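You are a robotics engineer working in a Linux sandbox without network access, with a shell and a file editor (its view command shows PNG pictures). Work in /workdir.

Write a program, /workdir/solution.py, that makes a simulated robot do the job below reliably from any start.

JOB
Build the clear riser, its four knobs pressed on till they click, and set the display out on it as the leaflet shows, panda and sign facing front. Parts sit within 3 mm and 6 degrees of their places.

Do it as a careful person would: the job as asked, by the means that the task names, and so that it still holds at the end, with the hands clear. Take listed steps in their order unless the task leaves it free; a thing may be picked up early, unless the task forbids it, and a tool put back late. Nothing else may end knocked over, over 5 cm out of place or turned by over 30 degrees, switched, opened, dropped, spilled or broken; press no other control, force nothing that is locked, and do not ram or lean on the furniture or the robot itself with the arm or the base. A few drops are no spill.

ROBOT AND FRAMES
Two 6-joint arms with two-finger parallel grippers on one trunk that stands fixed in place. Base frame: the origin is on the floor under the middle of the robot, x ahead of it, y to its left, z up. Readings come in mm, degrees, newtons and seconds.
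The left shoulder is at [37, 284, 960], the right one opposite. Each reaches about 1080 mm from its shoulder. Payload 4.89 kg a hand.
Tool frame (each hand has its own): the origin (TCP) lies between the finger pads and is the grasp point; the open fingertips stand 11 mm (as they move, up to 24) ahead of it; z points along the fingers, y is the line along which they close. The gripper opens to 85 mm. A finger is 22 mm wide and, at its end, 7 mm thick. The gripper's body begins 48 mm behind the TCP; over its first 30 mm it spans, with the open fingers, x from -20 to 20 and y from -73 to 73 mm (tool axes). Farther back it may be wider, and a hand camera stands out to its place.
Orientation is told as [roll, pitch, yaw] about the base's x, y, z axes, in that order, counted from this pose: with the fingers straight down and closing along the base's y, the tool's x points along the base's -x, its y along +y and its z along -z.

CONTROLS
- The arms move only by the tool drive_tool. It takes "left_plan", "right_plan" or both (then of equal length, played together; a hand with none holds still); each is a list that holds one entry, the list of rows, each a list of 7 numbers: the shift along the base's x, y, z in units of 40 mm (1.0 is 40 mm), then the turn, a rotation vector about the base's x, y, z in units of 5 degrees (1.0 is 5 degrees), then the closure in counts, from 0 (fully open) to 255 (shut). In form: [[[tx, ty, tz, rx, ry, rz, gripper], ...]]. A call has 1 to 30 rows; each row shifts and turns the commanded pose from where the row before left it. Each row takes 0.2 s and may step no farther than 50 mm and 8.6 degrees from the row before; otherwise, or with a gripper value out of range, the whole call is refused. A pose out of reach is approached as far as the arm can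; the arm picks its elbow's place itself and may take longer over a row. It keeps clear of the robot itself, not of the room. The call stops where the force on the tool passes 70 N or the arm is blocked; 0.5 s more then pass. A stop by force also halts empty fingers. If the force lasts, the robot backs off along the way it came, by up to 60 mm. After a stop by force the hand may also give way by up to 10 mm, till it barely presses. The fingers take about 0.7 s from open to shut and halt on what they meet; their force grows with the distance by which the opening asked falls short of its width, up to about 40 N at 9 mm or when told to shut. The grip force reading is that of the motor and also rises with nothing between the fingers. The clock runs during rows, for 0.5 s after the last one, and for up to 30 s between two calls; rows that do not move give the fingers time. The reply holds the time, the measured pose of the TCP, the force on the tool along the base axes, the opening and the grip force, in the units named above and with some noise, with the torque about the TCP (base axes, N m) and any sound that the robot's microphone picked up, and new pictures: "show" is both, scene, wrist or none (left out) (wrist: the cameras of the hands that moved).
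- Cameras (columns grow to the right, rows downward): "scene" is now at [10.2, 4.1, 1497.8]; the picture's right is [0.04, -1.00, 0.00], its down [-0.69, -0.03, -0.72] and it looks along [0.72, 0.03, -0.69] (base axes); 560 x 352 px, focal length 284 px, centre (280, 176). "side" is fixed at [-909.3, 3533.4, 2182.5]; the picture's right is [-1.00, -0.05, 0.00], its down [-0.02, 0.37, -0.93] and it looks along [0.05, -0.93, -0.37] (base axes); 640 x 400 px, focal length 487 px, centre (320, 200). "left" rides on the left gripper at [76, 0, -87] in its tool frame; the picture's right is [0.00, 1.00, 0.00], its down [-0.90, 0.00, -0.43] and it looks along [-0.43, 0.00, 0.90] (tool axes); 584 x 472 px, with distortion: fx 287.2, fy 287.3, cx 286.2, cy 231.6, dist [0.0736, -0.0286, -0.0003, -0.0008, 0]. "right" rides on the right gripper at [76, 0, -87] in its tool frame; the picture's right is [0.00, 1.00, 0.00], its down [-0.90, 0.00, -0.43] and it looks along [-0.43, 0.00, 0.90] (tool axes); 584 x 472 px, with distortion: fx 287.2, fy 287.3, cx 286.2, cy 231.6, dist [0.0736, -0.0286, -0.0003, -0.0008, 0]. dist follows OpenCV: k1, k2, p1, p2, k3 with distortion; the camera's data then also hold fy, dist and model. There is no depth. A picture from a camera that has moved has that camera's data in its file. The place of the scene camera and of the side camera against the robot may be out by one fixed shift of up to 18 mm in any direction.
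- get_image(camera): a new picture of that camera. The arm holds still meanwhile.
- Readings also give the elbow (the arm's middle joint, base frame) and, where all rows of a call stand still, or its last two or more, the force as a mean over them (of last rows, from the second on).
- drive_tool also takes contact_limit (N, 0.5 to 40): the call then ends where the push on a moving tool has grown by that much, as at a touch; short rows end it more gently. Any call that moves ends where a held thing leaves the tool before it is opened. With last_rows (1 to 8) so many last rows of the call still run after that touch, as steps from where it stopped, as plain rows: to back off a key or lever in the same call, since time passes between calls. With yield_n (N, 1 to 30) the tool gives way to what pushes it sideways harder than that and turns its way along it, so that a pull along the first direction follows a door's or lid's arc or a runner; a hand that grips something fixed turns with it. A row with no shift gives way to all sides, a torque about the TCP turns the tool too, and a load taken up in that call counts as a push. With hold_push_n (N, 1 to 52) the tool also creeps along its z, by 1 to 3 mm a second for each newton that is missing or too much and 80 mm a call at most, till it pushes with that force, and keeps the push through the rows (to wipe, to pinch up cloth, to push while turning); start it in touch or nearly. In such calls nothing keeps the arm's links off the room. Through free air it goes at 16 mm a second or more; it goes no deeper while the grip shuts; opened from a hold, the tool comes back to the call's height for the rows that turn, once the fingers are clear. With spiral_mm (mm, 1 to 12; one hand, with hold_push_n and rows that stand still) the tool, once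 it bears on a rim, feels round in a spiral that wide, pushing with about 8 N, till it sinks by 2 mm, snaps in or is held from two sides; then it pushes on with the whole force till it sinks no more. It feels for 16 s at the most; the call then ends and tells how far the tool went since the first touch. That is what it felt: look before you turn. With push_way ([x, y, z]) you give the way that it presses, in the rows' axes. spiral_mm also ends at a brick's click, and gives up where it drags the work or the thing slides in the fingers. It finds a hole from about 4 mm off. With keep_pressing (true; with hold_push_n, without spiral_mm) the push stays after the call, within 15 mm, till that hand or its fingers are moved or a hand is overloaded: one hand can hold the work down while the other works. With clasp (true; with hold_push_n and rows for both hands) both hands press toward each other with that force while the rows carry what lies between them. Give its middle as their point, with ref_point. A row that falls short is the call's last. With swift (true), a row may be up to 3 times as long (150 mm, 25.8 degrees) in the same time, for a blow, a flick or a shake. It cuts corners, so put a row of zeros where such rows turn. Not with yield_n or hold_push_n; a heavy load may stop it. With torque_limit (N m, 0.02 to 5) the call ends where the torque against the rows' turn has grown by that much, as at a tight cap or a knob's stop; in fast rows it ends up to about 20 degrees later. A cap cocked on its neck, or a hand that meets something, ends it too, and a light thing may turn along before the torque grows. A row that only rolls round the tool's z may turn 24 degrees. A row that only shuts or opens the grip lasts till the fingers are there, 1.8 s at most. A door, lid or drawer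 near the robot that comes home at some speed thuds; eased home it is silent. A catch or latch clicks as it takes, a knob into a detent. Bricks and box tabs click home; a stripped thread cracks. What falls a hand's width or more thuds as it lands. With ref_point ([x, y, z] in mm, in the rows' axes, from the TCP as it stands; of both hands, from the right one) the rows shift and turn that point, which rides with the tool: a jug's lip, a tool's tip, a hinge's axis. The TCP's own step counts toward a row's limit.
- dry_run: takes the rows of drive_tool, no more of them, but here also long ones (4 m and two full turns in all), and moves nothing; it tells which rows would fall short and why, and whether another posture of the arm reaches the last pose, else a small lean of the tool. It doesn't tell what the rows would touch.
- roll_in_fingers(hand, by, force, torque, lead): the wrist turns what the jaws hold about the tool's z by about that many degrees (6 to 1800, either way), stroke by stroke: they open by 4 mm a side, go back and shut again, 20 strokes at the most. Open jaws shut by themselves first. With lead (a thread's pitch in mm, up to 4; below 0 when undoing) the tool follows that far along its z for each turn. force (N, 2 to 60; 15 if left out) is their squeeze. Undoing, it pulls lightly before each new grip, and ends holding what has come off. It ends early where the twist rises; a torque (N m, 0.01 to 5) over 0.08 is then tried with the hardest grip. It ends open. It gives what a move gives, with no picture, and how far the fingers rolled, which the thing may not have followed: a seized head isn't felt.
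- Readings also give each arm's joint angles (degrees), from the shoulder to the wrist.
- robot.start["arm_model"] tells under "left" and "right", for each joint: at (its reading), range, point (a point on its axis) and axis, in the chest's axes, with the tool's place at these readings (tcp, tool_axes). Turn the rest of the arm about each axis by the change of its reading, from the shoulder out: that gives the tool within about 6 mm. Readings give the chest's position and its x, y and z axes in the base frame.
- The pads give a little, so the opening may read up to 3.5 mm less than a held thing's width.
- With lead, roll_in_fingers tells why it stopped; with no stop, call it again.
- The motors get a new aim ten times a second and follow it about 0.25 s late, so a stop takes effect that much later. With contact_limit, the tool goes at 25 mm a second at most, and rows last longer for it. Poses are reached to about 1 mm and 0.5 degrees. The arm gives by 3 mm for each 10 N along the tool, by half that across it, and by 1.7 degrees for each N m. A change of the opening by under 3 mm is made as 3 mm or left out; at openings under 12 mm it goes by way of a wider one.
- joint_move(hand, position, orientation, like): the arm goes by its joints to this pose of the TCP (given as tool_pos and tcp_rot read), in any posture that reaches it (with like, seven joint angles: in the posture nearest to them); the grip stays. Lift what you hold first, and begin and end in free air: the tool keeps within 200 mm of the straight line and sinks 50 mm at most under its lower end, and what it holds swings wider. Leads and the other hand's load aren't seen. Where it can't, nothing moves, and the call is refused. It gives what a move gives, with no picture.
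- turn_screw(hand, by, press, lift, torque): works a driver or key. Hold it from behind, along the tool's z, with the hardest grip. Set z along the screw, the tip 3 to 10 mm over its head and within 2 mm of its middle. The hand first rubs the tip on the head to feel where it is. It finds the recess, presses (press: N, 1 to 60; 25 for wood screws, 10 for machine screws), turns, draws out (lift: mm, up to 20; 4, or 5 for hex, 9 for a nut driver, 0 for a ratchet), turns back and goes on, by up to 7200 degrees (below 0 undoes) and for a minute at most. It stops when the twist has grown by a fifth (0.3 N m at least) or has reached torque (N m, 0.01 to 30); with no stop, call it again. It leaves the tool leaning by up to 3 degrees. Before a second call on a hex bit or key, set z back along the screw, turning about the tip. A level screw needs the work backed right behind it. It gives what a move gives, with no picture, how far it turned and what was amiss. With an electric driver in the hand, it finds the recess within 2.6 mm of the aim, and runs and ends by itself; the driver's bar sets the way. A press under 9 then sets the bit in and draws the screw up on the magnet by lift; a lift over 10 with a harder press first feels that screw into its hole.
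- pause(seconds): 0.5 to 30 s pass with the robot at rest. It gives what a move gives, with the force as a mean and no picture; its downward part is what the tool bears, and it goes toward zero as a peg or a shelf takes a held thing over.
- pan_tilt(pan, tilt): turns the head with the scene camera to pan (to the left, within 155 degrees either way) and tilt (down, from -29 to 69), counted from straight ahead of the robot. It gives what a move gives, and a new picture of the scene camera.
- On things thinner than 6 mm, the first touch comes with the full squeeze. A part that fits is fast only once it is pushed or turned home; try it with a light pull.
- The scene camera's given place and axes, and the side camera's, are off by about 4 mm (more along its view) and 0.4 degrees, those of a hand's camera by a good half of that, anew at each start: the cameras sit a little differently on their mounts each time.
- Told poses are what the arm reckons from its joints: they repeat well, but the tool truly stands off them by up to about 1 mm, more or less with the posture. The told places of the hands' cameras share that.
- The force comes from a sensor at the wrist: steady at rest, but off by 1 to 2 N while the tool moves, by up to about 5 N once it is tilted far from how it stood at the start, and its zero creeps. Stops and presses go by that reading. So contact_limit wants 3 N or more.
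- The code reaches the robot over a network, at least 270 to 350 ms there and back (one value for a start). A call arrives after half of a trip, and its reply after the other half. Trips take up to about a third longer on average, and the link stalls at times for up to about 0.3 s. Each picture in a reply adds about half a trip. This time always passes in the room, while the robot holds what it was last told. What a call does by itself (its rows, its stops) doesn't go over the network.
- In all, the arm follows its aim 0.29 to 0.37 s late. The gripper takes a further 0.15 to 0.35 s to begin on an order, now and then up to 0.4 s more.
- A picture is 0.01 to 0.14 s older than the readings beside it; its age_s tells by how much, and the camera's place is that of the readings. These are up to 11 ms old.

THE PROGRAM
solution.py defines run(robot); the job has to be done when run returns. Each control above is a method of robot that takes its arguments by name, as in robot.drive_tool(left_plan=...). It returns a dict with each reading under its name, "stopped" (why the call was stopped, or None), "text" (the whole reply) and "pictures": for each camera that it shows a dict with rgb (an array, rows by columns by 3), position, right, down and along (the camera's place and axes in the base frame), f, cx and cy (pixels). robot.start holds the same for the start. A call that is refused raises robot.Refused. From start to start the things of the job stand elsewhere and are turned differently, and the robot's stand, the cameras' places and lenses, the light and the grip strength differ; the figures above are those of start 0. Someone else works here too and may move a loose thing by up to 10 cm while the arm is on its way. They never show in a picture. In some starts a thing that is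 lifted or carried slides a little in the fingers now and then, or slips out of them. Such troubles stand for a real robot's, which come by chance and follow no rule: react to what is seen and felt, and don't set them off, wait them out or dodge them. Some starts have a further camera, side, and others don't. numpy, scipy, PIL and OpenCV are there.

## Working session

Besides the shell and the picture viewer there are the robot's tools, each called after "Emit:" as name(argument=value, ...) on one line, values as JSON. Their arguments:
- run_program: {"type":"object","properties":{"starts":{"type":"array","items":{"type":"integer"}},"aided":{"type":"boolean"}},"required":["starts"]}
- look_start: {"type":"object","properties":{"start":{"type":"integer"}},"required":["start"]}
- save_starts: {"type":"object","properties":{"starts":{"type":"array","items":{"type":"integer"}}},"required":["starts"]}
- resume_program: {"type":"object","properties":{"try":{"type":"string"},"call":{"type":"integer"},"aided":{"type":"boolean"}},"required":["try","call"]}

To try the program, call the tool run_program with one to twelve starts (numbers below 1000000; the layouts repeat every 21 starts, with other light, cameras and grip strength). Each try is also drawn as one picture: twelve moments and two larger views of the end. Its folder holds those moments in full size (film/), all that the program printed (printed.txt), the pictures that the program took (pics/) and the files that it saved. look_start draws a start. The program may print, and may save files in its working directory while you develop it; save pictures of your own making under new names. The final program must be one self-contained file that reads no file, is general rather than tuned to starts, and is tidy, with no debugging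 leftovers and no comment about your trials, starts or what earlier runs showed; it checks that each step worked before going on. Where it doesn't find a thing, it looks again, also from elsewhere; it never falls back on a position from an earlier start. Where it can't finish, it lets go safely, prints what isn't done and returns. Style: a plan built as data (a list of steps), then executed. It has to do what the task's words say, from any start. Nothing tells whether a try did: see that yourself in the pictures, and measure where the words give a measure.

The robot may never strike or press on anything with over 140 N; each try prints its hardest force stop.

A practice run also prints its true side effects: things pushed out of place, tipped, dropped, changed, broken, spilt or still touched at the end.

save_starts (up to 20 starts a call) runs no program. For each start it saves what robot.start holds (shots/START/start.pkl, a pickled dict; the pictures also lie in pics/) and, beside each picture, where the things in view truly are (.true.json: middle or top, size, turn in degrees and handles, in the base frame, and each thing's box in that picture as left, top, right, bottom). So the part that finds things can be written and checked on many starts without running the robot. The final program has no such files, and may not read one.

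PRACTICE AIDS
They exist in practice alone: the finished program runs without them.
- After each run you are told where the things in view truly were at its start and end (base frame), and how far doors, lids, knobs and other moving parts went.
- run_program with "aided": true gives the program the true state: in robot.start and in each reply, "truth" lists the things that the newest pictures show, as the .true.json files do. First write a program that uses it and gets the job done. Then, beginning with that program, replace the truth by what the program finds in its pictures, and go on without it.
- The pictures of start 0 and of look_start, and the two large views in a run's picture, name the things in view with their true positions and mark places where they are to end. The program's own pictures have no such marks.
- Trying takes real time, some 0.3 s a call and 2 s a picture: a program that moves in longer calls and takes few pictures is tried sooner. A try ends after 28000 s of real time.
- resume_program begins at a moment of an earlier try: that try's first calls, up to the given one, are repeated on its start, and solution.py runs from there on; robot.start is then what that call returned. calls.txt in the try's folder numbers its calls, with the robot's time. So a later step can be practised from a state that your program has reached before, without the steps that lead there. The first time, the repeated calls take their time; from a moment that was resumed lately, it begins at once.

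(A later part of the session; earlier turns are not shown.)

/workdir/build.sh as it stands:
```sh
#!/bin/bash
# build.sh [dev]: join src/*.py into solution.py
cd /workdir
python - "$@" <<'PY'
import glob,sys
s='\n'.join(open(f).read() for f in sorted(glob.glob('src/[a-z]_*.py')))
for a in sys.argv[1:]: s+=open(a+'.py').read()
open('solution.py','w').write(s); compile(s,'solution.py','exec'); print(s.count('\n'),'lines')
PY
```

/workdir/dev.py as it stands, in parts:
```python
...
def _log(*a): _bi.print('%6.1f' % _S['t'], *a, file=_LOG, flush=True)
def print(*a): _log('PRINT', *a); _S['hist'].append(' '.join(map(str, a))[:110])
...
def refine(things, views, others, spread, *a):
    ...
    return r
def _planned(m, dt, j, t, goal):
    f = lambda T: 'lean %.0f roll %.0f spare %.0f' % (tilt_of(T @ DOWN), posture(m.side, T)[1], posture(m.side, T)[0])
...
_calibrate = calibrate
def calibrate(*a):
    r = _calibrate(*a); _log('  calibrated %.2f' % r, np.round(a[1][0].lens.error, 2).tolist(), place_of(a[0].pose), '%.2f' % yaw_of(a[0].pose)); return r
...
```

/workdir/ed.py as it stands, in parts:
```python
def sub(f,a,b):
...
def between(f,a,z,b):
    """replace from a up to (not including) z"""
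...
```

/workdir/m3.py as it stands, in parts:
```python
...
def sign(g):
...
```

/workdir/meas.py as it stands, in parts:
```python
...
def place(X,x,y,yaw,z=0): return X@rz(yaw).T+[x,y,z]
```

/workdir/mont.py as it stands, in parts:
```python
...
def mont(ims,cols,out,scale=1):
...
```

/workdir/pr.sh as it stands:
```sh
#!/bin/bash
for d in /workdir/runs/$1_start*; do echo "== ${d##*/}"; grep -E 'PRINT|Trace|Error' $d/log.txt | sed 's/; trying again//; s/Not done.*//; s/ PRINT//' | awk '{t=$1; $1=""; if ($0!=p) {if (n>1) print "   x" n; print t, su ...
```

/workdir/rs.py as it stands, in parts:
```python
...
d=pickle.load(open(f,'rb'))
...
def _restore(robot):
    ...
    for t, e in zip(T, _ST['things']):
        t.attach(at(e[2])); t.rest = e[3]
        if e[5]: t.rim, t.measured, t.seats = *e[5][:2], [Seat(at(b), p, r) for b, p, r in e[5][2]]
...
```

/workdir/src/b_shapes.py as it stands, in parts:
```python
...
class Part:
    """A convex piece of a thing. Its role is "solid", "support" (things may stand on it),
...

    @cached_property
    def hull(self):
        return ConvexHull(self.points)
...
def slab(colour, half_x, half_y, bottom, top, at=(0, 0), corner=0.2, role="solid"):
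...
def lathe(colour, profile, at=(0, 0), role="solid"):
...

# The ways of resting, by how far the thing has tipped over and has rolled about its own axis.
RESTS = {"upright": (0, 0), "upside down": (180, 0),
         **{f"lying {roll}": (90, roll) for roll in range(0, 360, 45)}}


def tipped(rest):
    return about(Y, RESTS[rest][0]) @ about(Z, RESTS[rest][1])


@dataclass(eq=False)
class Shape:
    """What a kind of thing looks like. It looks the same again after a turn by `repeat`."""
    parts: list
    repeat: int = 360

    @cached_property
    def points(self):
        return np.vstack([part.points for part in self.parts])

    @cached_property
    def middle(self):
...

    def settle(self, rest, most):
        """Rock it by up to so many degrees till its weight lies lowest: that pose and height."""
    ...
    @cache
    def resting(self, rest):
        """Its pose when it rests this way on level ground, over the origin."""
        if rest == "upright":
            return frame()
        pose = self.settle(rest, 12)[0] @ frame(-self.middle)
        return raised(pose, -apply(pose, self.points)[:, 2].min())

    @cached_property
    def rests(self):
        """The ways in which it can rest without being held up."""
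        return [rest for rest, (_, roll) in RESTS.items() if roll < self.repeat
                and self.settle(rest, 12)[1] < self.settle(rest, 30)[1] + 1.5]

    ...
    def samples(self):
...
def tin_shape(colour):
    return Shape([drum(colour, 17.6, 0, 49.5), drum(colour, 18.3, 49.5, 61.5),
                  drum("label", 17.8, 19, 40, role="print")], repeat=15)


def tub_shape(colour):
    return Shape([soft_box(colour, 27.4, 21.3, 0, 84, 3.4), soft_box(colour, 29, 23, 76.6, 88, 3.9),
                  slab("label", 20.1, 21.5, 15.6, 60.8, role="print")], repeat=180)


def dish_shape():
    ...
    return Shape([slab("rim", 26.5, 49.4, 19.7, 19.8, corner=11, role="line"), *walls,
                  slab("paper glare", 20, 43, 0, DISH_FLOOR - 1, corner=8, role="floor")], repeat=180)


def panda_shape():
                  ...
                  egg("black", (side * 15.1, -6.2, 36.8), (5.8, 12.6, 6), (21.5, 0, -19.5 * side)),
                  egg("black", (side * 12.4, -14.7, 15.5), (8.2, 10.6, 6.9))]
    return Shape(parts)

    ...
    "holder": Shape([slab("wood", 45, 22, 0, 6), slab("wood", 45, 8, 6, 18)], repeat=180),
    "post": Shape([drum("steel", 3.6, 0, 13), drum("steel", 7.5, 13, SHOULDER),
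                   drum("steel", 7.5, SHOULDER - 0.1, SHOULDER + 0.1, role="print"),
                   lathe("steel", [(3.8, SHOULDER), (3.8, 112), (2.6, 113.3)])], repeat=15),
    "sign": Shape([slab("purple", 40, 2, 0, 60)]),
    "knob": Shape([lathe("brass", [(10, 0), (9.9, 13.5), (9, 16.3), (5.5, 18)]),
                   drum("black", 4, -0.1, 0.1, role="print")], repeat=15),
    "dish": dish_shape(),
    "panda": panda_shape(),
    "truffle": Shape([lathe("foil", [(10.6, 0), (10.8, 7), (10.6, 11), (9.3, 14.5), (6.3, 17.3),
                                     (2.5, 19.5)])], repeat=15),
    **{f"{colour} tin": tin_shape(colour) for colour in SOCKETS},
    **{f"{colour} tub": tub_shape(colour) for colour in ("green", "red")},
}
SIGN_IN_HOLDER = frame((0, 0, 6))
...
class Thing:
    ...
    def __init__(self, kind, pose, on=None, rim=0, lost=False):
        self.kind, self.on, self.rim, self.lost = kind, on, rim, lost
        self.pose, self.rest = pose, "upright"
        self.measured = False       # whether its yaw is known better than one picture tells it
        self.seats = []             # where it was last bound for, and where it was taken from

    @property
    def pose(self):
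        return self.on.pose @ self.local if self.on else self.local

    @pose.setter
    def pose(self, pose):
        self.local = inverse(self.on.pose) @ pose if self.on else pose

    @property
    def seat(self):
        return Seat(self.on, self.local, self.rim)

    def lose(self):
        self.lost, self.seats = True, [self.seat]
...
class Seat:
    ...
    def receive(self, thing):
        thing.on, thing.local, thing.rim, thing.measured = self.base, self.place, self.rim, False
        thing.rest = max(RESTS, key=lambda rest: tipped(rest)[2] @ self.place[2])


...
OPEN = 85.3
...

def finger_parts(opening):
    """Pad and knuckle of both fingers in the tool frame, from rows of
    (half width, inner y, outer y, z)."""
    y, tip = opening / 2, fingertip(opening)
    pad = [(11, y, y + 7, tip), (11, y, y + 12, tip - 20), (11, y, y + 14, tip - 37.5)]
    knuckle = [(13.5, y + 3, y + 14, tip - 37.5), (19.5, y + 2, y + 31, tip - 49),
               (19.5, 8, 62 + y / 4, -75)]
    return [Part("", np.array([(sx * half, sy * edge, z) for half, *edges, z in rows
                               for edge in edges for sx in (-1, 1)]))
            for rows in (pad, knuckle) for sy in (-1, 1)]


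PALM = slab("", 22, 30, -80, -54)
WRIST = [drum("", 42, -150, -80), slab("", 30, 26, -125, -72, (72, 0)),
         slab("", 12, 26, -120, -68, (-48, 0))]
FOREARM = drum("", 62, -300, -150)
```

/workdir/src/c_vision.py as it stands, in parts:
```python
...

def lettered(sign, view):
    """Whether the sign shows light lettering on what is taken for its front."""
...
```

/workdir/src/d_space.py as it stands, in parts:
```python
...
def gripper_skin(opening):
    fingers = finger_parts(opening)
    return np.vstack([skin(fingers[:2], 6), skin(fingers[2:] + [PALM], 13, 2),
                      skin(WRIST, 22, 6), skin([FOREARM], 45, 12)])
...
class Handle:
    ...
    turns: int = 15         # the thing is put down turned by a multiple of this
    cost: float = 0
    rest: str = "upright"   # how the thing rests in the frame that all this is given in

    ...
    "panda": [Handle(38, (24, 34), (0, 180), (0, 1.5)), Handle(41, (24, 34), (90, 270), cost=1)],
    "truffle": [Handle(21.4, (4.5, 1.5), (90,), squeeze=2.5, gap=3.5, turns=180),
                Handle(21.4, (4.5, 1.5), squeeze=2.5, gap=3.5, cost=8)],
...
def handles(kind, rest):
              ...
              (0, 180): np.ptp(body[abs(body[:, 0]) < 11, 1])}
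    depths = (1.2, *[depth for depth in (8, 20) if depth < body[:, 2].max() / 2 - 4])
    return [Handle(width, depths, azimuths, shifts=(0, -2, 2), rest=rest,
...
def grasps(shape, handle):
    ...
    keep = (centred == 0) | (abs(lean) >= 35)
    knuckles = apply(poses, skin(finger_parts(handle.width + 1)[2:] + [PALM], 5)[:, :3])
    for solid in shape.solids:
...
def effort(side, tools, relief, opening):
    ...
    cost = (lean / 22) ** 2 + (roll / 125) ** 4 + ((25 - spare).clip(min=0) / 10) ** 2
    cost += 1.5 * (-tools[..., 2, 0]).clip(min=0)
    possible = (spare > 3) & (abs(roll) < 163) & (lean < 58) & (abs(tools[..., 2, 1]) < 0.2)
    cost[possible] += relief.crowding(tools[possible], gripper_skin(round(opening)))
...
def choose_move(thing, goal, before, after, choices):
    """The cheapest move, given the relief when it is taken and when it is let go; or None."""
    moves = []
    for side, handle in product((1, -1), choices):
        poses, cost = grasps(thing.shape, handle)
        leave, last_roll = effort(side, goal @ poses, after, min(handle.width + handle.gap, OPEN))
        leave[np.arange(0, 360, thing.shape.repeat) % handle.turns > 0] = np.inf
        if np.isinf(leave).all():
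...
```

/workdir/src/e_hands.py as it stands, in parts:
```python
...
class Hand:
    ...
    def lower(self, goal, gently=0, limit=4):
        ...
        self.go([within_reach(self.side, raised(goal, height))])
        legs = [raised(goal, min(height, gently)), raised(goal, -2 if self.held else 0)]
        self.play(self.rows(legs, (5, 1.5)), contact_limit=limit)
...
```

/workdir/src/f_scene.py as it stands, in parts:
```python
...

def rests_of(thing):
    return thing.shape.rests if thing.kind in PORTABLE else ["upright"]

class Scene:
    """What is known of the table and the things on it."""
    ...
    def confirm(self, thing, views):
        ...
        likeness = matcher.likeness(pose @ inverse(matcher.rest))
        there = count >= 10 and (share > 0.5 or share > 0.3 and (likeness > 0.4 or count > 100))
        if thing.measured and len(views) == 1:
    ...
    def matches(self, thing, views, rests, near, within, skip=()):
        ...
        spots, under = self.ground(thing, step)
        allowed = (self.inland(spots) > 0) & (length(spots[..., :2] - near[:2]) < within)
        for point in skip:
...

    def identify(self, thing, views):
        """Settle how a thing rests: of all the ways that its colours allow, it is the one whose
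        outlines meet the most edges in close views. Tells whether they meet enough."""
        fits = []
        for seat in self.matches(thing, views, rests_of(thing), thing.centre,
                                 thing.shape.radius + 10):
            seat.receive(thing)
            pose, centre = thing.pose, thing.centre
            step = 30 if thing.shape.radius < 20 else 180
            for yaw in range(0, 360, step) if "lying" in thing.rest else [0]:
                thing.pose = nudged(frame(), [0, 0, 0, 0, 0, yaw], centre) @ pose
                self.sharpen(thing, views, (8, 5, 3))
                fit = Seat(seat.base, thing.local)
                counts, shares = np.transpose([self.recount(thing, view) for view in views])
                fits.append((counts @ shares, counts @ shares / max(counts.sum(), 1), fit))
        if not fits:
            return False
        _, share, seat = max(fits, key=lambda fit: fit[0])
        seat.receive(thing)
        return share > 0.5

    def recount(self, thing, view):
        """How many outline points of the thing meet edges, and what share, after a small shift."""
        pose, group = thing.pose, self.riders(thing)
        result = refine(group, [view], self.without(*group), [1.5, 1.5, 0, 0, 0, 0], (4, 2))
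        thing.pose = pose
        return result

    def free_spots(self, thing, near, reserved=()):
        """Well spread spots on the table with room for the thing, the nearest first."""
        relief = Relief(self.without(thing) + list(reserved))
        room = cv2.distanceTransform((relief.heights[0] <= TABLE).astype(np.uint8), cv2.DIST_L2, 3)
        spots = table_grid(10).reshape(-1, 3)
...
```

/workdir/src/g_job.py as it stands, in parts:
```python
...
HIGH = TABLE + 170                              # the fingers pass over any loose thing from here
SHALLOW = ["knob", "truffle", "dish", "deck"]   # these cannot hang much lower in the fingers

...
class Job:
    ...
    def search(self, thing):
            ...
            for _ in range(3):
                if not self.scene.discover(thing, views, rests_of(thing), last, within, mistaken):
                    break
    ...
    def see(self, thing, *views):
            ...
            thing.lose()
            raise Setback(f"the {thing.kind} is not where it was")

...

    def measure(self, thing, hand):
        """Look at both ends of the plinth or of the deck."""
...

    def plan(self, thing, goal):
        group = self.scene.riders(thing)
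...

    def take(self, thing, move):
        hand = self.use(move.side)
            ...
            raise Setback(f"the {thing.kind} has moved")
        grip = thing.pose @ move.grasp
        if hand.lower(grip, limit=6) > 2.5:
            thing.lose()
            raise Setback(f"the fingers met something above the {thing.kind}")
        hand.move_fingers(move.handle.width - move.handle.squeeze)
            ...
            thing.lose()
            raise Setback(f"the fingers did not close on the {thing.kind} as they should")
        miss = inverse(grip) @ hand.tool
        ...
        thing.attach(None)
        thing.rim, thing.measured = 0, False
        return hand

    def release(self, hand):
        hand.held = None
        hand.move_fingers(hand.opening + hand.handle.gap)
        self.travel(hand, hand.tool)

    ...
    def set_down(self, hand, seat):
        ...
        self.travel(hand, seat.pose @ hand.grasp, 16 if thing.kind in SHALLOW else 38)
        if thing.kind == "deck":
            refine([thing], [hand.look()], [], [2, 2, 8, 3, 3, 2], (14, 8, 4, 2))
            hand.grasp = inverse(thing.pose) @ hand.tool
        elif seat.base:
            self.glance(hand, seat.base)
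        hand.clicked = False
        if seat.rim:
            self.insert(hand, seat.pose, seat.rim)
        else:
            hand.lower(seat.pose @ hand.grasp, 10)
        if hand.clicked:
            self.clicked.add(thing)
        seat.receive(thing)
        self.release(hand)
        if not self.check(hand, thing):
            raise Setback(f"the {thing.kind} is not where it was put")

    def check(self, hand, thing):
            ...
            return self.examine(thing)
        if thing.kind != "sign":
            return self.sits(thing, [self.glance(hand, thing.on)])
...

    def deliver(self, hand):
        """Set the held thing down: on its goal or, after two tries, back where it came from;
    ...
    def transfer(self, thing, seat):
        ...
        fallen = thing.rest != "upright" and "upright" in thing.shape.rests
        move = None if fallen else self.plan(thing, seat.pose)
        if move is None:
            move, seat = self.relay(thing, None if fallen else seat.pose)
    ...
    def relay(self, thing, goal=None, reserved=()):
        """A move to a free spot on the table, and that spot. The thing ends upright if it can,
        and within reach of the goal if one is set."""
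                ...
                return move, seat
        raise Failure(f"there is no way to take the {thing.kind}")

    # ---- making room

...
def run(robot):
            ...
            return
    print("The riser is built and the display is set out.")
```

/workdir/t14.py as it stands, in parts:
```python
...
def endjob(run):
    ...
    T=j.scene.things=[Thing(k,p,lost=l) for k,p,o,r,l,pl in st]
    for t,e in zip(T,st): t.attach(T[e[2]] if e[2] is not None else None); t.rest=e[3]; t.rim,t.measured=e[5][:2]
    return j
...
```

```bash
cd /workdir && rm -rf src_017 && cp -r src src_017 && cat ed.py && python - <<'E'
from ed import *
# ---- shapes
between('b','# The ways of resting','    @cached_property\n    def points','''# The ways of resting, by how far the thing has tipped over and has rolled about its own axis.
RESTS = {"upright": (0, 0), "on its head": (150, 0), "upside down": (180, 0),
         **{f"lying {roll}": (90, roll) for roll in range(0, 360, 45)}}
LYING = list(RESTS)[3:]


@cache
def tipped(rest):
    return about(Y, RESTS[rest][0]) @ about(Z, RESTS[rest][1])


@dataclass(eq=False)
class Shape:
    """What a kind of thing looks like, and the ways in which it comes to rest on level ground.
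    It looks the same again after a turn by `repeat`."""
    parts: list
    repeat: int = 360
    rests: tuple = ("upright",)

''')
between('b','    def settle(self','    @cached_property\n    def solids','''    @cache
    def resting(self, rest):
        """Its pose over the origin when it rests this way: rocked till its weight lies lowest."""
        if rest == "upright":
            return frame()
        poses = turned(np.transpose(grid(*[np.arange(-12, 13)] * 2, 0))) @ tipped(rest)
        below = poses[:, 2, :3] @ (self.samples[0].mean(0) - self.points).T
        pose = poses[(below.max(1) + 0.03 * angle_between(poses, tipped(rest))).argmin()]
        pose = pose @ frame(-self.middle)
        return raised(pose, -apply(pose, self.points)[:, 2].min())

''')
sub('b','''role="print")], repeat=15)


def tub''','''role="print")], 15, ("upright", "lying 0"))


def tub''')
sub('b','''60.8, role="print")], repeat=180)''','''60.8, role="print")],
                 180, ("upright", "lying 0", "lying 90"))''')
sub('b','''corner=8, role="floor")], repeat=180)''','''corner=8, role="floor")],
                 180, ("upright", "upside down", "lying 0"))''')
sub('b','''(8.2, 10.6, 6.9))]
    return Shape(parts)''','''(8.2, 10.6, 6.9))]
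    return Shape(parts, rests=("upright", *LYING))''')
between('b','    "post": Shape(','    **{f"{colour} tin": tin_shape','''    "post": Shape([drum("steel", 3.6, 0, 13), drum("steel", 7.5, 13, SHOULDER),
                   drum("steel", 7.5, SHOULDER - 0.1, SHOULDER + 0.1, role="print"),
                   lathe("steel", [(3.8, SHOULDER), (3.8, 112), (2.6, 113.3)])], 15, ("lying 0",)),
    "sign": Shape([slab("purple", 40, 2, 0, 60)], rests=("lying 270", "lying 90")),
    "knob": Shape([lathe("brass", [(10, 0), (9.9, 13.5), (9, 16.3), (5.5, 18)]),
                   drum("black", 4, -0.1, 0.1, role="print")],
                  15, ("upright", "lying 0", "upside down")),
    "dish": dish_shape(),
    "panda": panda_shape(),
    "truffle": Shape([lathe("foil", [(10.6, 0), (10.8, 7), (10.6, 11), (9.3, 14.5), (6.3, 17.3),
                                     (2.5, 19.5)]), drum("foil", 10.6, -0.1, 0.1, role="print")],
                     15, ("upright", "lying 0", "on its head")),
''')
sub('b','''        self.pose, self.rest = pose, "upright"
''','''        self.pose, self.misses = pose, 0
''')
sub('b','''    @property
    def shows_yaw(self):
        return self.shape.repeat > 15 or "lying" in self.rest
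''','''    @property
    def rest(self):
        up = self.pose[2]
        return max(RESTS, key=lambda rest: tipped(rest)[2] @ up)

    @property
    def lies(self):
        return 0 < RESTS[self.rest][0] < 180

    @property
    def shows_yaw(self):
        return self.shape.repeat > 15 or self.lies
''')
sub('b','''        thing.rest = max(RESTS, key=lambda rest: tipped(rest)[2] @ self.place[2])
''','')
between('b','def finger_parts','PALM = ','''def finger_parts(opening):
    """Pad, back and knuckle of both fingers in the tool frame, from rows of
    (half width, inner y, outer y, z)."""
    y, tip = opening / 2, fingertip(opening)
    pad = [(11, y, y + 7.3, tip), (11, y, y + 7.3, tip - 37.5)]
    back = [(8, y + 7, y + 10.5, tip - 8.5), (8, y + 7, y + 12.5, tip - 11.5),
            (11, y + 7, y + 14, tip - 37.5)]
    knuckle = [(13.5, y + 3, y + 14, tip - 37.5), (19.5, y + 2, y + 31, tip - 49),
               (19.5, 8, 62 + y / 4, -75)]
    return [Part("", np.array([(sx * half, sy * edge, z) for half, *edges, z in rows
                               for edge in edges for sx in (-1, 1)]))
            for rows in (pad, back, knuckle) for sy in (-1, 1)]


''')
# ---- space
sub('d','skin(fingers[:2], 6), skin(fingers[2:] + [PALM], 13, 2)','skin(fingers[:4], 6), skin(fingers[4:] + [PALM], 13, 2)')
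sub('d','finger_parts(handle.width + 1)[2:]','finger_parts(handle.width + 1)[4:]')
sub('d','''    cost: float = 0
    rest:''','''    hover: float = 0        # how far over its seat the thing is let go, where the fingers lack room
    cost: float = 0
    rest:''')
between('d','    "truffle": [Handle','    **{f"{colour} tin"','''    "truffle": [Handle(21.4, (3,), (90,), squeeze=2.5, turns=180, hover=5),
                Handle(21.4, (7.5,), (90,), squeeze=2.5, turns=180, hover=0.5, cost=6),
                Handle(21.4, (3,), squeeze=2.5, hover=5, cost=8)],
''')
sub('d','''    depths = (1.2, *[''','''    depths = (0.5 if body[:, 2].max() < 10 else 1.2, *[''')
sub('d','''        leave, last_roll = effort(side, goal @ poses, after, min(handle.width + handle.gap, OPEN))
''','''        cost = cost + np.random.default_rng(thing.misses).random(len(cost)) * (thing.misses > 1) * 4
        leave, last_roll = effort(side, raised(goal, handle.hover) @ poses, after,
                                  min(handle.width + handle.gap, OPEN))
''')
sub('d','''    """The cheapest move, given the relief when it is taken and when it is let go; or None."""''','''    """The cheapest move, given the relief when it is taken and when it is let go; or None.
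    For a thing that the fingers keep missing, the choice is varied."""''')
sub('d','(abs(tools[..., 2, 1]) < 0.2)','(abs(tools[..., 2, 1]) < 0.3)')
sub('d','''    cost += 1.5 * (-tools[..., 2, 0]).clip(min=0)''','''    cost += 1.5 * (-tools[..., 2, 0]).clip(min=0) + 30 * tools[..., 2, 1] ** 2''')
# ---- hands
sub('e','''        legs = [raised(goal, min(height, gently)), raised(goal, -2 if self.held else 0)]''','''        beyond = 2 if self.held and not self.handle.hover else 0
        legs = [raised(goal, min(height, gently)), raised(goal, -beyond)]''')
# ---- vision
between('c','def lettered','def calibrate','''def refine_freely(thing, starts, views, others):
    """Refine a thing in all six ways from several starts; it takes the best pose if that fits."""
    expected, fits = thing.pose, []
    for thing.pose in starts:
        fits.append((*refine([thing], views, others, [3, 3, 4, 3, 3, 3], (8, 5, 3, 2)), thing.pose))
    _, share, pose = max(fits, key=lambda fit: fit[0])
    thing.pose = pose if share > 0.5 else expected
    return share > 0.5


def read_sign(sign, view):
    """Of the four poses in which the sign has the same outline, take the one that its lettering
    tells: the headline is at the top of its front, and its foot and its back are plain."""
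    def lettered(low, high):
        x, z = grid(np.arange(-25, 25), np.arange(low, high))
        pixels = view.project(apply(sign.pose, np.c_[x, np.full(len(x), -2), z]))
        dark, light = np.percentile(view.lookup(view.rgb, pixels)[:, 1], (25, 92))
        return light > 1.5 * dark

    if apply(inverse(sign.pose), [view.eye])[0, 1] > 0:
        sign.pose = sign.pose @ about(Z, 180)
    if not lettered(44, 53):
        turn = (0, 180, 0) if lettered(30, 40) else (0, 0, 180)
        sign.pose = nudged(sign.pose, [0, 0, 0, *turn], sign.shape.middle)


''')
# ---- scene
between('f','def rests_of','class Scene','')
sub('f','likeness > 0.4 or','likeness > 0.55 or')
sub('f','(self.inland(spots) > 0) &','(self.inland(spots) > 8) &')
between('f','    def identify','    def recount','''    def identify(self, thing, views):
        """Settle how a thing rests: of all the ways that its colours allow, it is the one whose
        outlines meet the most edges in close views. Tells whether they meet enough."""
        def turns(vectors):
            return [nudged(frame(), [0, 0, 0, *turn], thing.centre) @ thing.pose for turn in vectors]

        def rate(weight):
            counts, shares = np.transpose([self.recount(thing, view) for view in views])
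            fits.append((weight * counts @ shares, counts @ shares / max(counts.sum(), 1), thing.seat))

        fits, radius = [], thing.shape.radius
        for seat in self.matches(thing, views, thing.shape.rests, thing.centre, radius + 10):
            seat.receive(thing)
            yaws = np.arange(0, 360, (30 if radius < 20 else 180) if thing.lies else 360)
            for thing.pose in turns(np.outer(yaws, Z)):
                self.sharpen(thing, views, (8, 5, 3))
                rate(1)
        if not fits:
            return False
        max(fits, key=lambda fit: fit[0])[2].receive(thing)
        if thing.lies and radius > 30:
            # One side of it may be propped up on something.
            tilted = np.array(turns(12 * about(Z, np.arange(0, 360, 45))[:, :3, 0]))
            refine_freely(thing, raised(tilted, radius / 6), views, self.without(thing))
            rate(0.85)
        _, share, seat = max(fits, key=lambda fit: fit[0])
        seat.receive(thing)
        if thing.kind == "sign":
            read_sign(thing, views[0])
        return share > 0.45

''')
# ---- job
sub('g','SHALLOW = ["knob", "truffle", "dish", "deck"]   #','SHALLOW = ["knob", "truffle", "dish"]           #')
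sub('g','rests_of(thing), last','thing.shape.rests, last')
between('g','    def measure(self','    def calibrate','''    def look_at_ends(self, thing, hand):
        ends = apply(thing.pose, [(-110, 20, 20), (110, 20, 20)])
        return [self.view_from(hand, vantage(end, 270, (0, -5, 0))) for end in ends]

    def measure(self, thing, hand):
        """Fix the pose of the plinth or of the deck."""
        views = self.look_at_ends(thing, hand)
        self.see(thing, *views)
        thing.measured = True
        return views

''')
sub('g','''        grip = thing.pose @ move.grasp
''','''        grip = thing.pose @ move.grasp
        thing.misses += 1
''')
sub('g','thing.rim, thing.measured = 0, False\n        return hand','thing.rim, thing.measured, thing.misses = 0, False, 0\n        return hand')
sub('g','''        hand.held = None
        hand.move_fingers(hand.opening + hand.handle.gap)
''','''        hand.held, width = None, hand.opening
        hand.move_fingers(width + hand.handle.gap)
        if hand.opening < width + 2.5:
            hand.move_fingers(width + hand.handle.gap + 4)
''')
sub('g','''            refine([thing], [hand.look()], [], [2, 2, 8, 3, 3, 2], (14, 8, 4, 2))
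''','''            refine_freely(thing, raised(thing.pose, [0, -6, -12, -18]), [hand.look()], [])
''')
sub('g','''            hand.lower(seat.pose @ hand.grasp, 10)''','''            hand.lower(raised(seat.pose @ hand.grasp, hand.handle.hover), 10)''')
between('g','        if thing.kind != "sign":','    def deliver','''        if thing.kind == "deck":
            seat, views = thing.seat, self.look_at_ends(thing, hand)
            thing.lost = not refine_freely(thing, raised(thing.pose, [0, 6, 12]), views, [])
            if seat.holds(thing):
                seat.receive(thing)
        elif thing.kind == "sign":
            view = self.view_from(hand, vantage(thing.centre, 190, (0, -20, 0)))
            if self.sits(thing, [view]):
                read_sign(thing, view)
        else:
            self.sits(thing, [self.glance(hand, thing.on)])
        return not thing.lost

''')
sub('g','''        move = None if fallen else self.plan(thing, seat.pose)
''','''        if thing.kind == "sign" and thing.pose[2, 1] > 0.5:     # face down, it goes in backwards
            seat = Seat(seat.base, seat.place @ about(Z, 180), seat.rim)
        move = None if fallen else self.plan(thing, seat.pose)
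''')
between('g','        """A move to a free spot on the table','        raise Failure(f"there is no way to take the {thing.kind}")\n\n    # ---- making','''        """A move to a free spot on the table, and that spot. From there the thing has to get to
        the goal or, without one, onto its feet."""
        near = thing.centre if goal is None else place_of(goal)
        spots = list(islice(self.scene.free_spots(thing, near, reserved), 10))
        rests = [rest for rest in thing.shape.rests if RESTS[rest][0] <= 90]
        for rest, spot, yaw in product(rests[:1] if thing.rest == "upright" else rests,
                                       spots, (-90, 0, 90, 180)):
            seat = Seat(None, level(*spot, yaw) @ thing.shape.resting(rest))
            move = self.plan(thing, seat.pose)
            goals = level(*spot, [-90, 0, 90, 180]) if goal is None else [goal]
            if move and any(self.plan(thing, onward, seat.pose) for onward in goals):
                return move, seat
''')
between('g','    def plan(self','    def take','''    def plan(self, thing, goal, start=None):
        """The best move of a thing to the goal, from where it is or from another pose."""
        others = self.scene.without(*self.scene.riders(thing))
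        if start is not None:
            thing = Thing(thing.kind, start)
        before = Relief(others if thing.kind == "plinth" else others + self.scene.riders(thing))
        return choose_move(thing, goal, before, Relief(others), handles(thing.kind, thing.rest))

''')
E
sed -i 's/ t.rest=e\[3\];//' tv.py t14.py; sed -i 's/; t.rest = e\[3\]//' rs.py; sed -i 's/def _planned(m, dt, j, t, goal):/def _planned(m, dt, j, t, goal, start=None):/; s/    m and _log(.  plan./    m and start is None and _log("  plan"/' dev.py
./build.sh dev; python - <<'E'
from t14 import *
j=endjob('017_start18'); t=j.scene.one('blue tin'); m,s=j.relay(t); print('tin',m.cost,s.pose.round(1))
for r in ('017_start2','017_start9','017_start14','015_start1'):
    f=[x for x in sorted(glob.glob(f'runs/{r}/p*take*')) if 'truffle' in Shot(x).step][0]; s=Shot(f); j.scene=s.scene; d=s.scene.one('dish')
    for y,t in zip((29,0,-29),s.scene.all('truffle')):
        m=j.plan(t,d.pose@level(0,y,DISH_FLOOR)); print(r,y,m and (round(m.cost,1),m.handle.depths,m.handle.turns))
    t.attach(d); t.local=level(2,3,4); m=j.plan(t,d.pose@level(0,0,DISH_FLOOR)); print('  re-place',m and (round(m.cost,1),m.handle.depths,m.opening))
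s=shots('017_start1',64)[0]; d=s.held; p=d.pose; print(refine_freely(d,raised(p,[0,-6,-12,-18]),[s.view],[]),place_of(d.pose)-place_of(p),tilt_of(d.pose))
S=shots('017_start1',67,68); d=S[0].scene.one('deck'); p=d.pose; print(refine_freely(d,raised(p,[0,6,12]),[s.view for s in S],[]),place_of(d.pose)-place_of(p),tilt_of(d.pose),d.centre,[o for o in S[0].truth if 'deck' in o['name']])
S=[Shot(x) for x in sorted(glob.glob('runs/017_start4/p*examine*'))[-4:]]; t=S[0].scene.one('sign'); t0=time.time(); print(S[0].scene.identify(t,[s.view for s in S]),t.rest,t.centre,t.pose.round(2),time.time()-t0)
j.scene=S[0].scene; g=j.scene.one('plinth').pose@level(*SLOT,20); m=j.plan(t,g); print(m and m.cost); 
if not m: m,s=j.relay(t,g); print(m.cost,s.pose.round(1))
mont([crop(s.view,t,240,kmax=2.2,things=[t]) for s in S],4,'v/a.png')
E
```

```text
def sub(f,a,b):
    f=[p for p in __import__('glob').glob('/workdir/src/%s_*.py'%f)][0] if len(f)==1 else f
    s=open(f).read(); assert s.count(a)==1,(f,s.count(a),a); open(f,'w').write(s.replace(a,b))
def between(f,a,z,b):
    """replace from a up to (not including) z"""
    f=[p for p in __import__('glob').glob('/workdir/src/%s_*.py'%f)][0] if len(f)==1 else f
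    s=open(f).read(); assert s.count(a)==1,(f,s.count(a),a); i=s.index(a); j=s.index(z,i+1) if z else len(s); open(f,'w').write(s[:i]+b+s[j:])
1954 lines
tin 22.87222537096708 [[  0.   1.   0. 760.]
 [ -1.   0.   0. 330.]
 [  0.   0.   1. 740.]
 [  0.   0.   0.   1.]]
017_start2 29 (np.float64(2.3), (3,), 180)
017_start2 0 (np.float64(2.3), (3,), 180)
017_start2 -29 (np.float64(2.3), (3,), 180)
  re-place (np.float64(2.9), (3,), 36.4)
017_start9 29 (np.float64(2.3), (3,), 180)
017_start9 0 (np.float64(2.6), (3,), 180)
017_start9 -29 (np.float64(3.4), (3,), 180)
  re-place (np.float64(3.0), (3,), 36.4)
017_start14 29 (np.float64(2.3), (3,), 180)
017_start14 0 (np.float64(2.3), (3,), 180)
017_start14 -29 (np.float64(5.1), (3,), 180)
  re-place (np.float64(2.9), (3,), 36.4)Traceback (most recent call last):
  File "<stdin>", line 4, in <module>
IndexError: list index out of range
```

```bash
cd /workdir && python - <<'E'
from t14 import *
j=endjob('017_start18')
s=shots('017_start1',64)[0]; d=s.held; p=d.pose; print(refine_freely(d,raised(p,[0,-6,-12,-18]),[s.view],[]),place_of(d.pose)-place_of(p),tilt_of(d.pose))
S=shots('017_start1',67,68); d=S[0].scene.one('deck'); p=d.pose; print(refine_freely(d,raised(p,[0,6,12]),[s.view for s in S],[]),place_of(d.pose)-place_of(p),tilt_of(d.pose),d.centre,[o for o in S[0].truth if 'deck' in o['name']])
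S=[Shot(x) for x in sorted(glob.glob('runs/017_start4/p*examine*'))[-4:]]; t=S[0].scene.one('sign'); t0=time.time(); print(S[0].scene.identify(t,[s.view for s in S]),t.rest,t.centre,t.pose.round(2),time.time()-t0)
j.scene=S[0].scene; g=j.scene.one('plinth').pose@level(*SLOT,20); m=j.plan(t,g); print(m and m.cost); 
if not m: m,s=j.relay(t,g); print(m.cost,s.pose.round(1))
mont([crop(s.view,t,240,kmax=2.2,things=[t]) for s in S],4,'v/a.png')
S=[Shot(x) for x in sorted(glob.glob('runs/017_start18/p*examine*'))[4:8]]; t=S[0].scene.one('blue tin'); print(S[0].scene.identify(t,[s.view for s in S]),t.rest,t.centre)
E
```

```text
True [ 0.7  0.4 -9.4] 1.5979059850068846
True [-6.7  0.7  7.8] 2.730005511520886 [831.1  41.6 867.8] [{'name': 'clear riser deck', 'centre': [831.0, 42.0, 868.0], 'size': [360.0, 115.0, 30.0], 'yaw': -92.0, 'tilt': 3, 'foot_top_z': [845.0, 891.0]}]
True lying 270 [ 726.1 -133.6  751.5] [[  -0.3   -0.1    1.   697.4]
 [  -0.9   -0.2   -0.3 -124.9]
 [   0.2   -1.    -0.1  753.2]
 [   0.     0.     0.     1. ]] 1.9150469303131104
None
1.1106608571072254 [[  -1.   -0.    0.  850.]
 [  -0.   -0.   -1. -340.]
 [   0.   -1.    0.  742.]
 [   0.    0.    0.    1.]]
True upright [899.7 308.2 770.8]
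```

View /workdir/v/a.png

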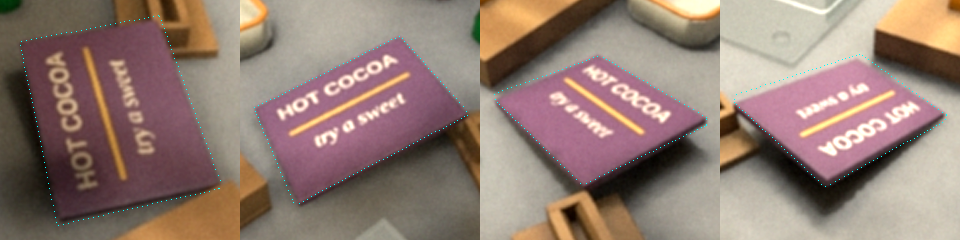

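```bash
cd /workdir && cat > drop.py <<'E'

# ---- test only: fumble on purpose, to practise the recovery; carry on after a failure
_FUMBLED = set(); _rng = np.random.default_rng(int(_time.time() * 1000) % 100000 + _os.getpid()); _S['budget'] = 1700
_FUMBLE = dict(post=.3, sign=.7, tin=.35, deck=.15, knob=.3, tub=.45, dish=.6, panda=.7, truffle=.35)
_go = Hand.go
def _fumble(hand, poses, stride=30):
    t = hand.held
    if t and np.all(stride == 20) and t not in _FUMBLED:
        _FUMBLED.add(t)
        if _rng.random() < _FUMBLE.get(t.kind.split()[-1], 0):
            rows = hand.rows(poses, stride); k = int(min(_rng.integers(1, 12), len(rows) - 4)); c = lambda w: int(np.clip(round((OPEN - w) / 0.335), 0, 255))
            plan = [[*map(float, r), c(hand.asked if i < k else hand.opening + 8)] for i, r in enumerate(rows[:k + 5])]
            hand.note(hand.robot.drive_tool(**{hand.name + '_plan': [plan]})); _log('FUMBLE', t.kind, 'row', k, place_of(t.pose))
            hand.play([np.zeros(6)] * 4)
    _go(hand, poses, stride)
Hand.go = _fumble
def _run(robot):
    job = Job(robot)
    for step in PLAN:
        try: job.attempt(step)
        except RuntimeError: raise
        except Exception as f:
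            print('FAILED', step.title, repr(f)[:70])
            if not isinstance(f, Failure): _log(_tb.format_exc()[-700:])
            job.give_up(); job.scene.things = [t for t in job.scene.things if not (t.lost and t.kind in PORTABLE)]
            if 'post' in step.title and 'knob' not in step.title: return
E
cat >> dev.py <<'E'
def _grade(T):
    get = lambda n: [o for o in T if n in o['name'] and 'block' not in o['name'] and 'rest' not in o['name']]
    pl = get('plinth')[0]; P = level(*pl['centre'][:2], 0, pl['yaw']); loc = lambda o: apply(inverse(P), [o['centre']])[0]
    d = lambda k: (MARKS[k][0], MARKS[k][1] + 35.5)
    want = [('post', (*a, 803), None) for a in POST_HOLES] + [('tin', (*a, 776.8), None) for a in SOCKETS.values()] + [('knob', (*a, 859), None) for a in POST_HOLES]
    pairs = [(np.array(w[:2]), min(get(n), key=lambda o: length(loc(o) - w))['centre'][:2]) for n, w, _ in want[:7] if get(n)]
    pairs = [(a, b) for a, b in pairs if length(apply(P, [(*a, 0)])[0, :2] - b) < 5]
    if len(pairs) > 2:
        f = least_squares(lambda v: np.concatenate([apply(P @ level(v[0], v[1], 0, v[2]), [(*a, 0)])[0, :2] - b for a, b in pairs] + [v * .2]), np.zeros(3)).x; P = P @ level(f[0], f[1], 0, f[2])
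    want += [('sign', (*SLOT, 790), 360), ('deck', (0, 35.5, 860), 360), ('tub', (*d('green tub'), 894), 180), ('tub', (*d('red tub'), 894), 180), ('panda', (*d('panda'), 890), 360), ('dish', (*d('dish'), 860), 180)]
    want += [('truffle', (d('dish')[0], d('dish')[1] + y, 863.8), None) for y in (29, 0, -29)]; out = []
    for n, w, rep in want:
        if not get(n): out.append(n + ' unseen'); continue
        o = min(get(n), key=lambda o: length(loc(o) - w)); e = loc(o) - w; y = ((o['yaw'] - yaw_of(P) + rep / 2) % rep - rep / 2) if rep else 0
        bad = length(e) > 3 or abs(y) > 6 or o.get('tilt', 0) > 6
        if bad or length(e) > 1.8 or abs(y) > 3: out.append('%s%s %s y%.0f t%s' % ('BAD ' * int(bad), n, e.round(1).tolist() if length(e) < 15 else 'far', y, o.get('tilt', 0)))
    return '; '.join(out) or 'all within 1.8'
_run2 = run
def run(robot):
    _run2(robot)
    T = robot.get_image(camera='scene').get('truth')
    if T: _pk.dump(T, open('endtruth.pkl', 'wb')); _log('PRINT GRADE', _grade(T))
E
cat > fr.py <<'E'
"""fr.py RUN: compact story of each fumble or slip"""
import sys,glob,re
for d in sorted(glob.glob(f'/workdir/runs/{sys.argv[1]}_start*')):
    if sys.argv[2:] and d.split('start')[1] not in sys.argv[2:]: continue
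    print('==',d.split('/')[-1]); ev=None
    def flush():
        if ev:
            o=[]; 
            for e in ev:
                if o and o[-1][0]==e: o[-1][1]+=1
                else: o.append([e,1])
            o=[e+(f'x{n}' if n>1 else '') for e,n in o]; print(' ',' '.join(o if len(o)<16 else o[:9]+['…%d…'%(len(o)-13)]+o[-4:]))
    for l in open(d+'/log.txt'):
        t=l[:7].strip()
        if 'STEP' in l or ' END ' in l: flush(); ev=None
        if 'GRADE' in l or ' END ' in l or 'Error' in l: print(' ',l[7:].strip().replace('PRINT ','')[:260]); continue
        m=re.search(r'FUMBLE (.*) row',l)
        if m: ev=(ev or [])+[f'{t[:-2]} DROP {m[1]}']; skip=True; continue
        if 'PRINT' in l and 'riser is built' not in l:
            s=l.split('PRINT ')[1].strip(); s=s if 'FAILED' in s or 'Stopped' in s else s.split(': ',1)[1].replace('; trying again','').replace('the ','')
            s=s.replace(' is not where it was put','≠put').replace(' is not where it was','≠was').replace(' slipped out of fingers',' OUT').replace('fingers did not close on ','noclose ').replace(' as they should','').replace('fingers met something above ','met ')
            if ev and 'DROP' in ev[-1] and 'OUT' in s: continue
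            ev=(ev or [t[:-2]])+['!'+s[:90]]
        m=re.search(r'identify (.*?) (True|False) ([a-z][a-z 0-9]*?) \[(.*?)\].*?(err \[(.*?)\].*tilt [\d.]+/(\w+)|no truth)',l)
        if m and ev:
            e=max(abs(float(x)) for x in m[6].split()) if m[6] else 99; z=float(m[4].split()[2])
            ev.append('id-no' if m[2]=='False' else f'id({m[3][:9].replace(" ","")}/{m[7]}'+(f' e{e:.0f}' if e>2.5 else '')+')')
        m=re.search(r' plan .*-> \[(.*?)\] ([LR] c[\d.]+)',l)
        if m and ev and not ev[-1].startswith('mv'): ev.append('mv')
    flush()
E
./build.sh dev drop
```

```text
2002 lines
```

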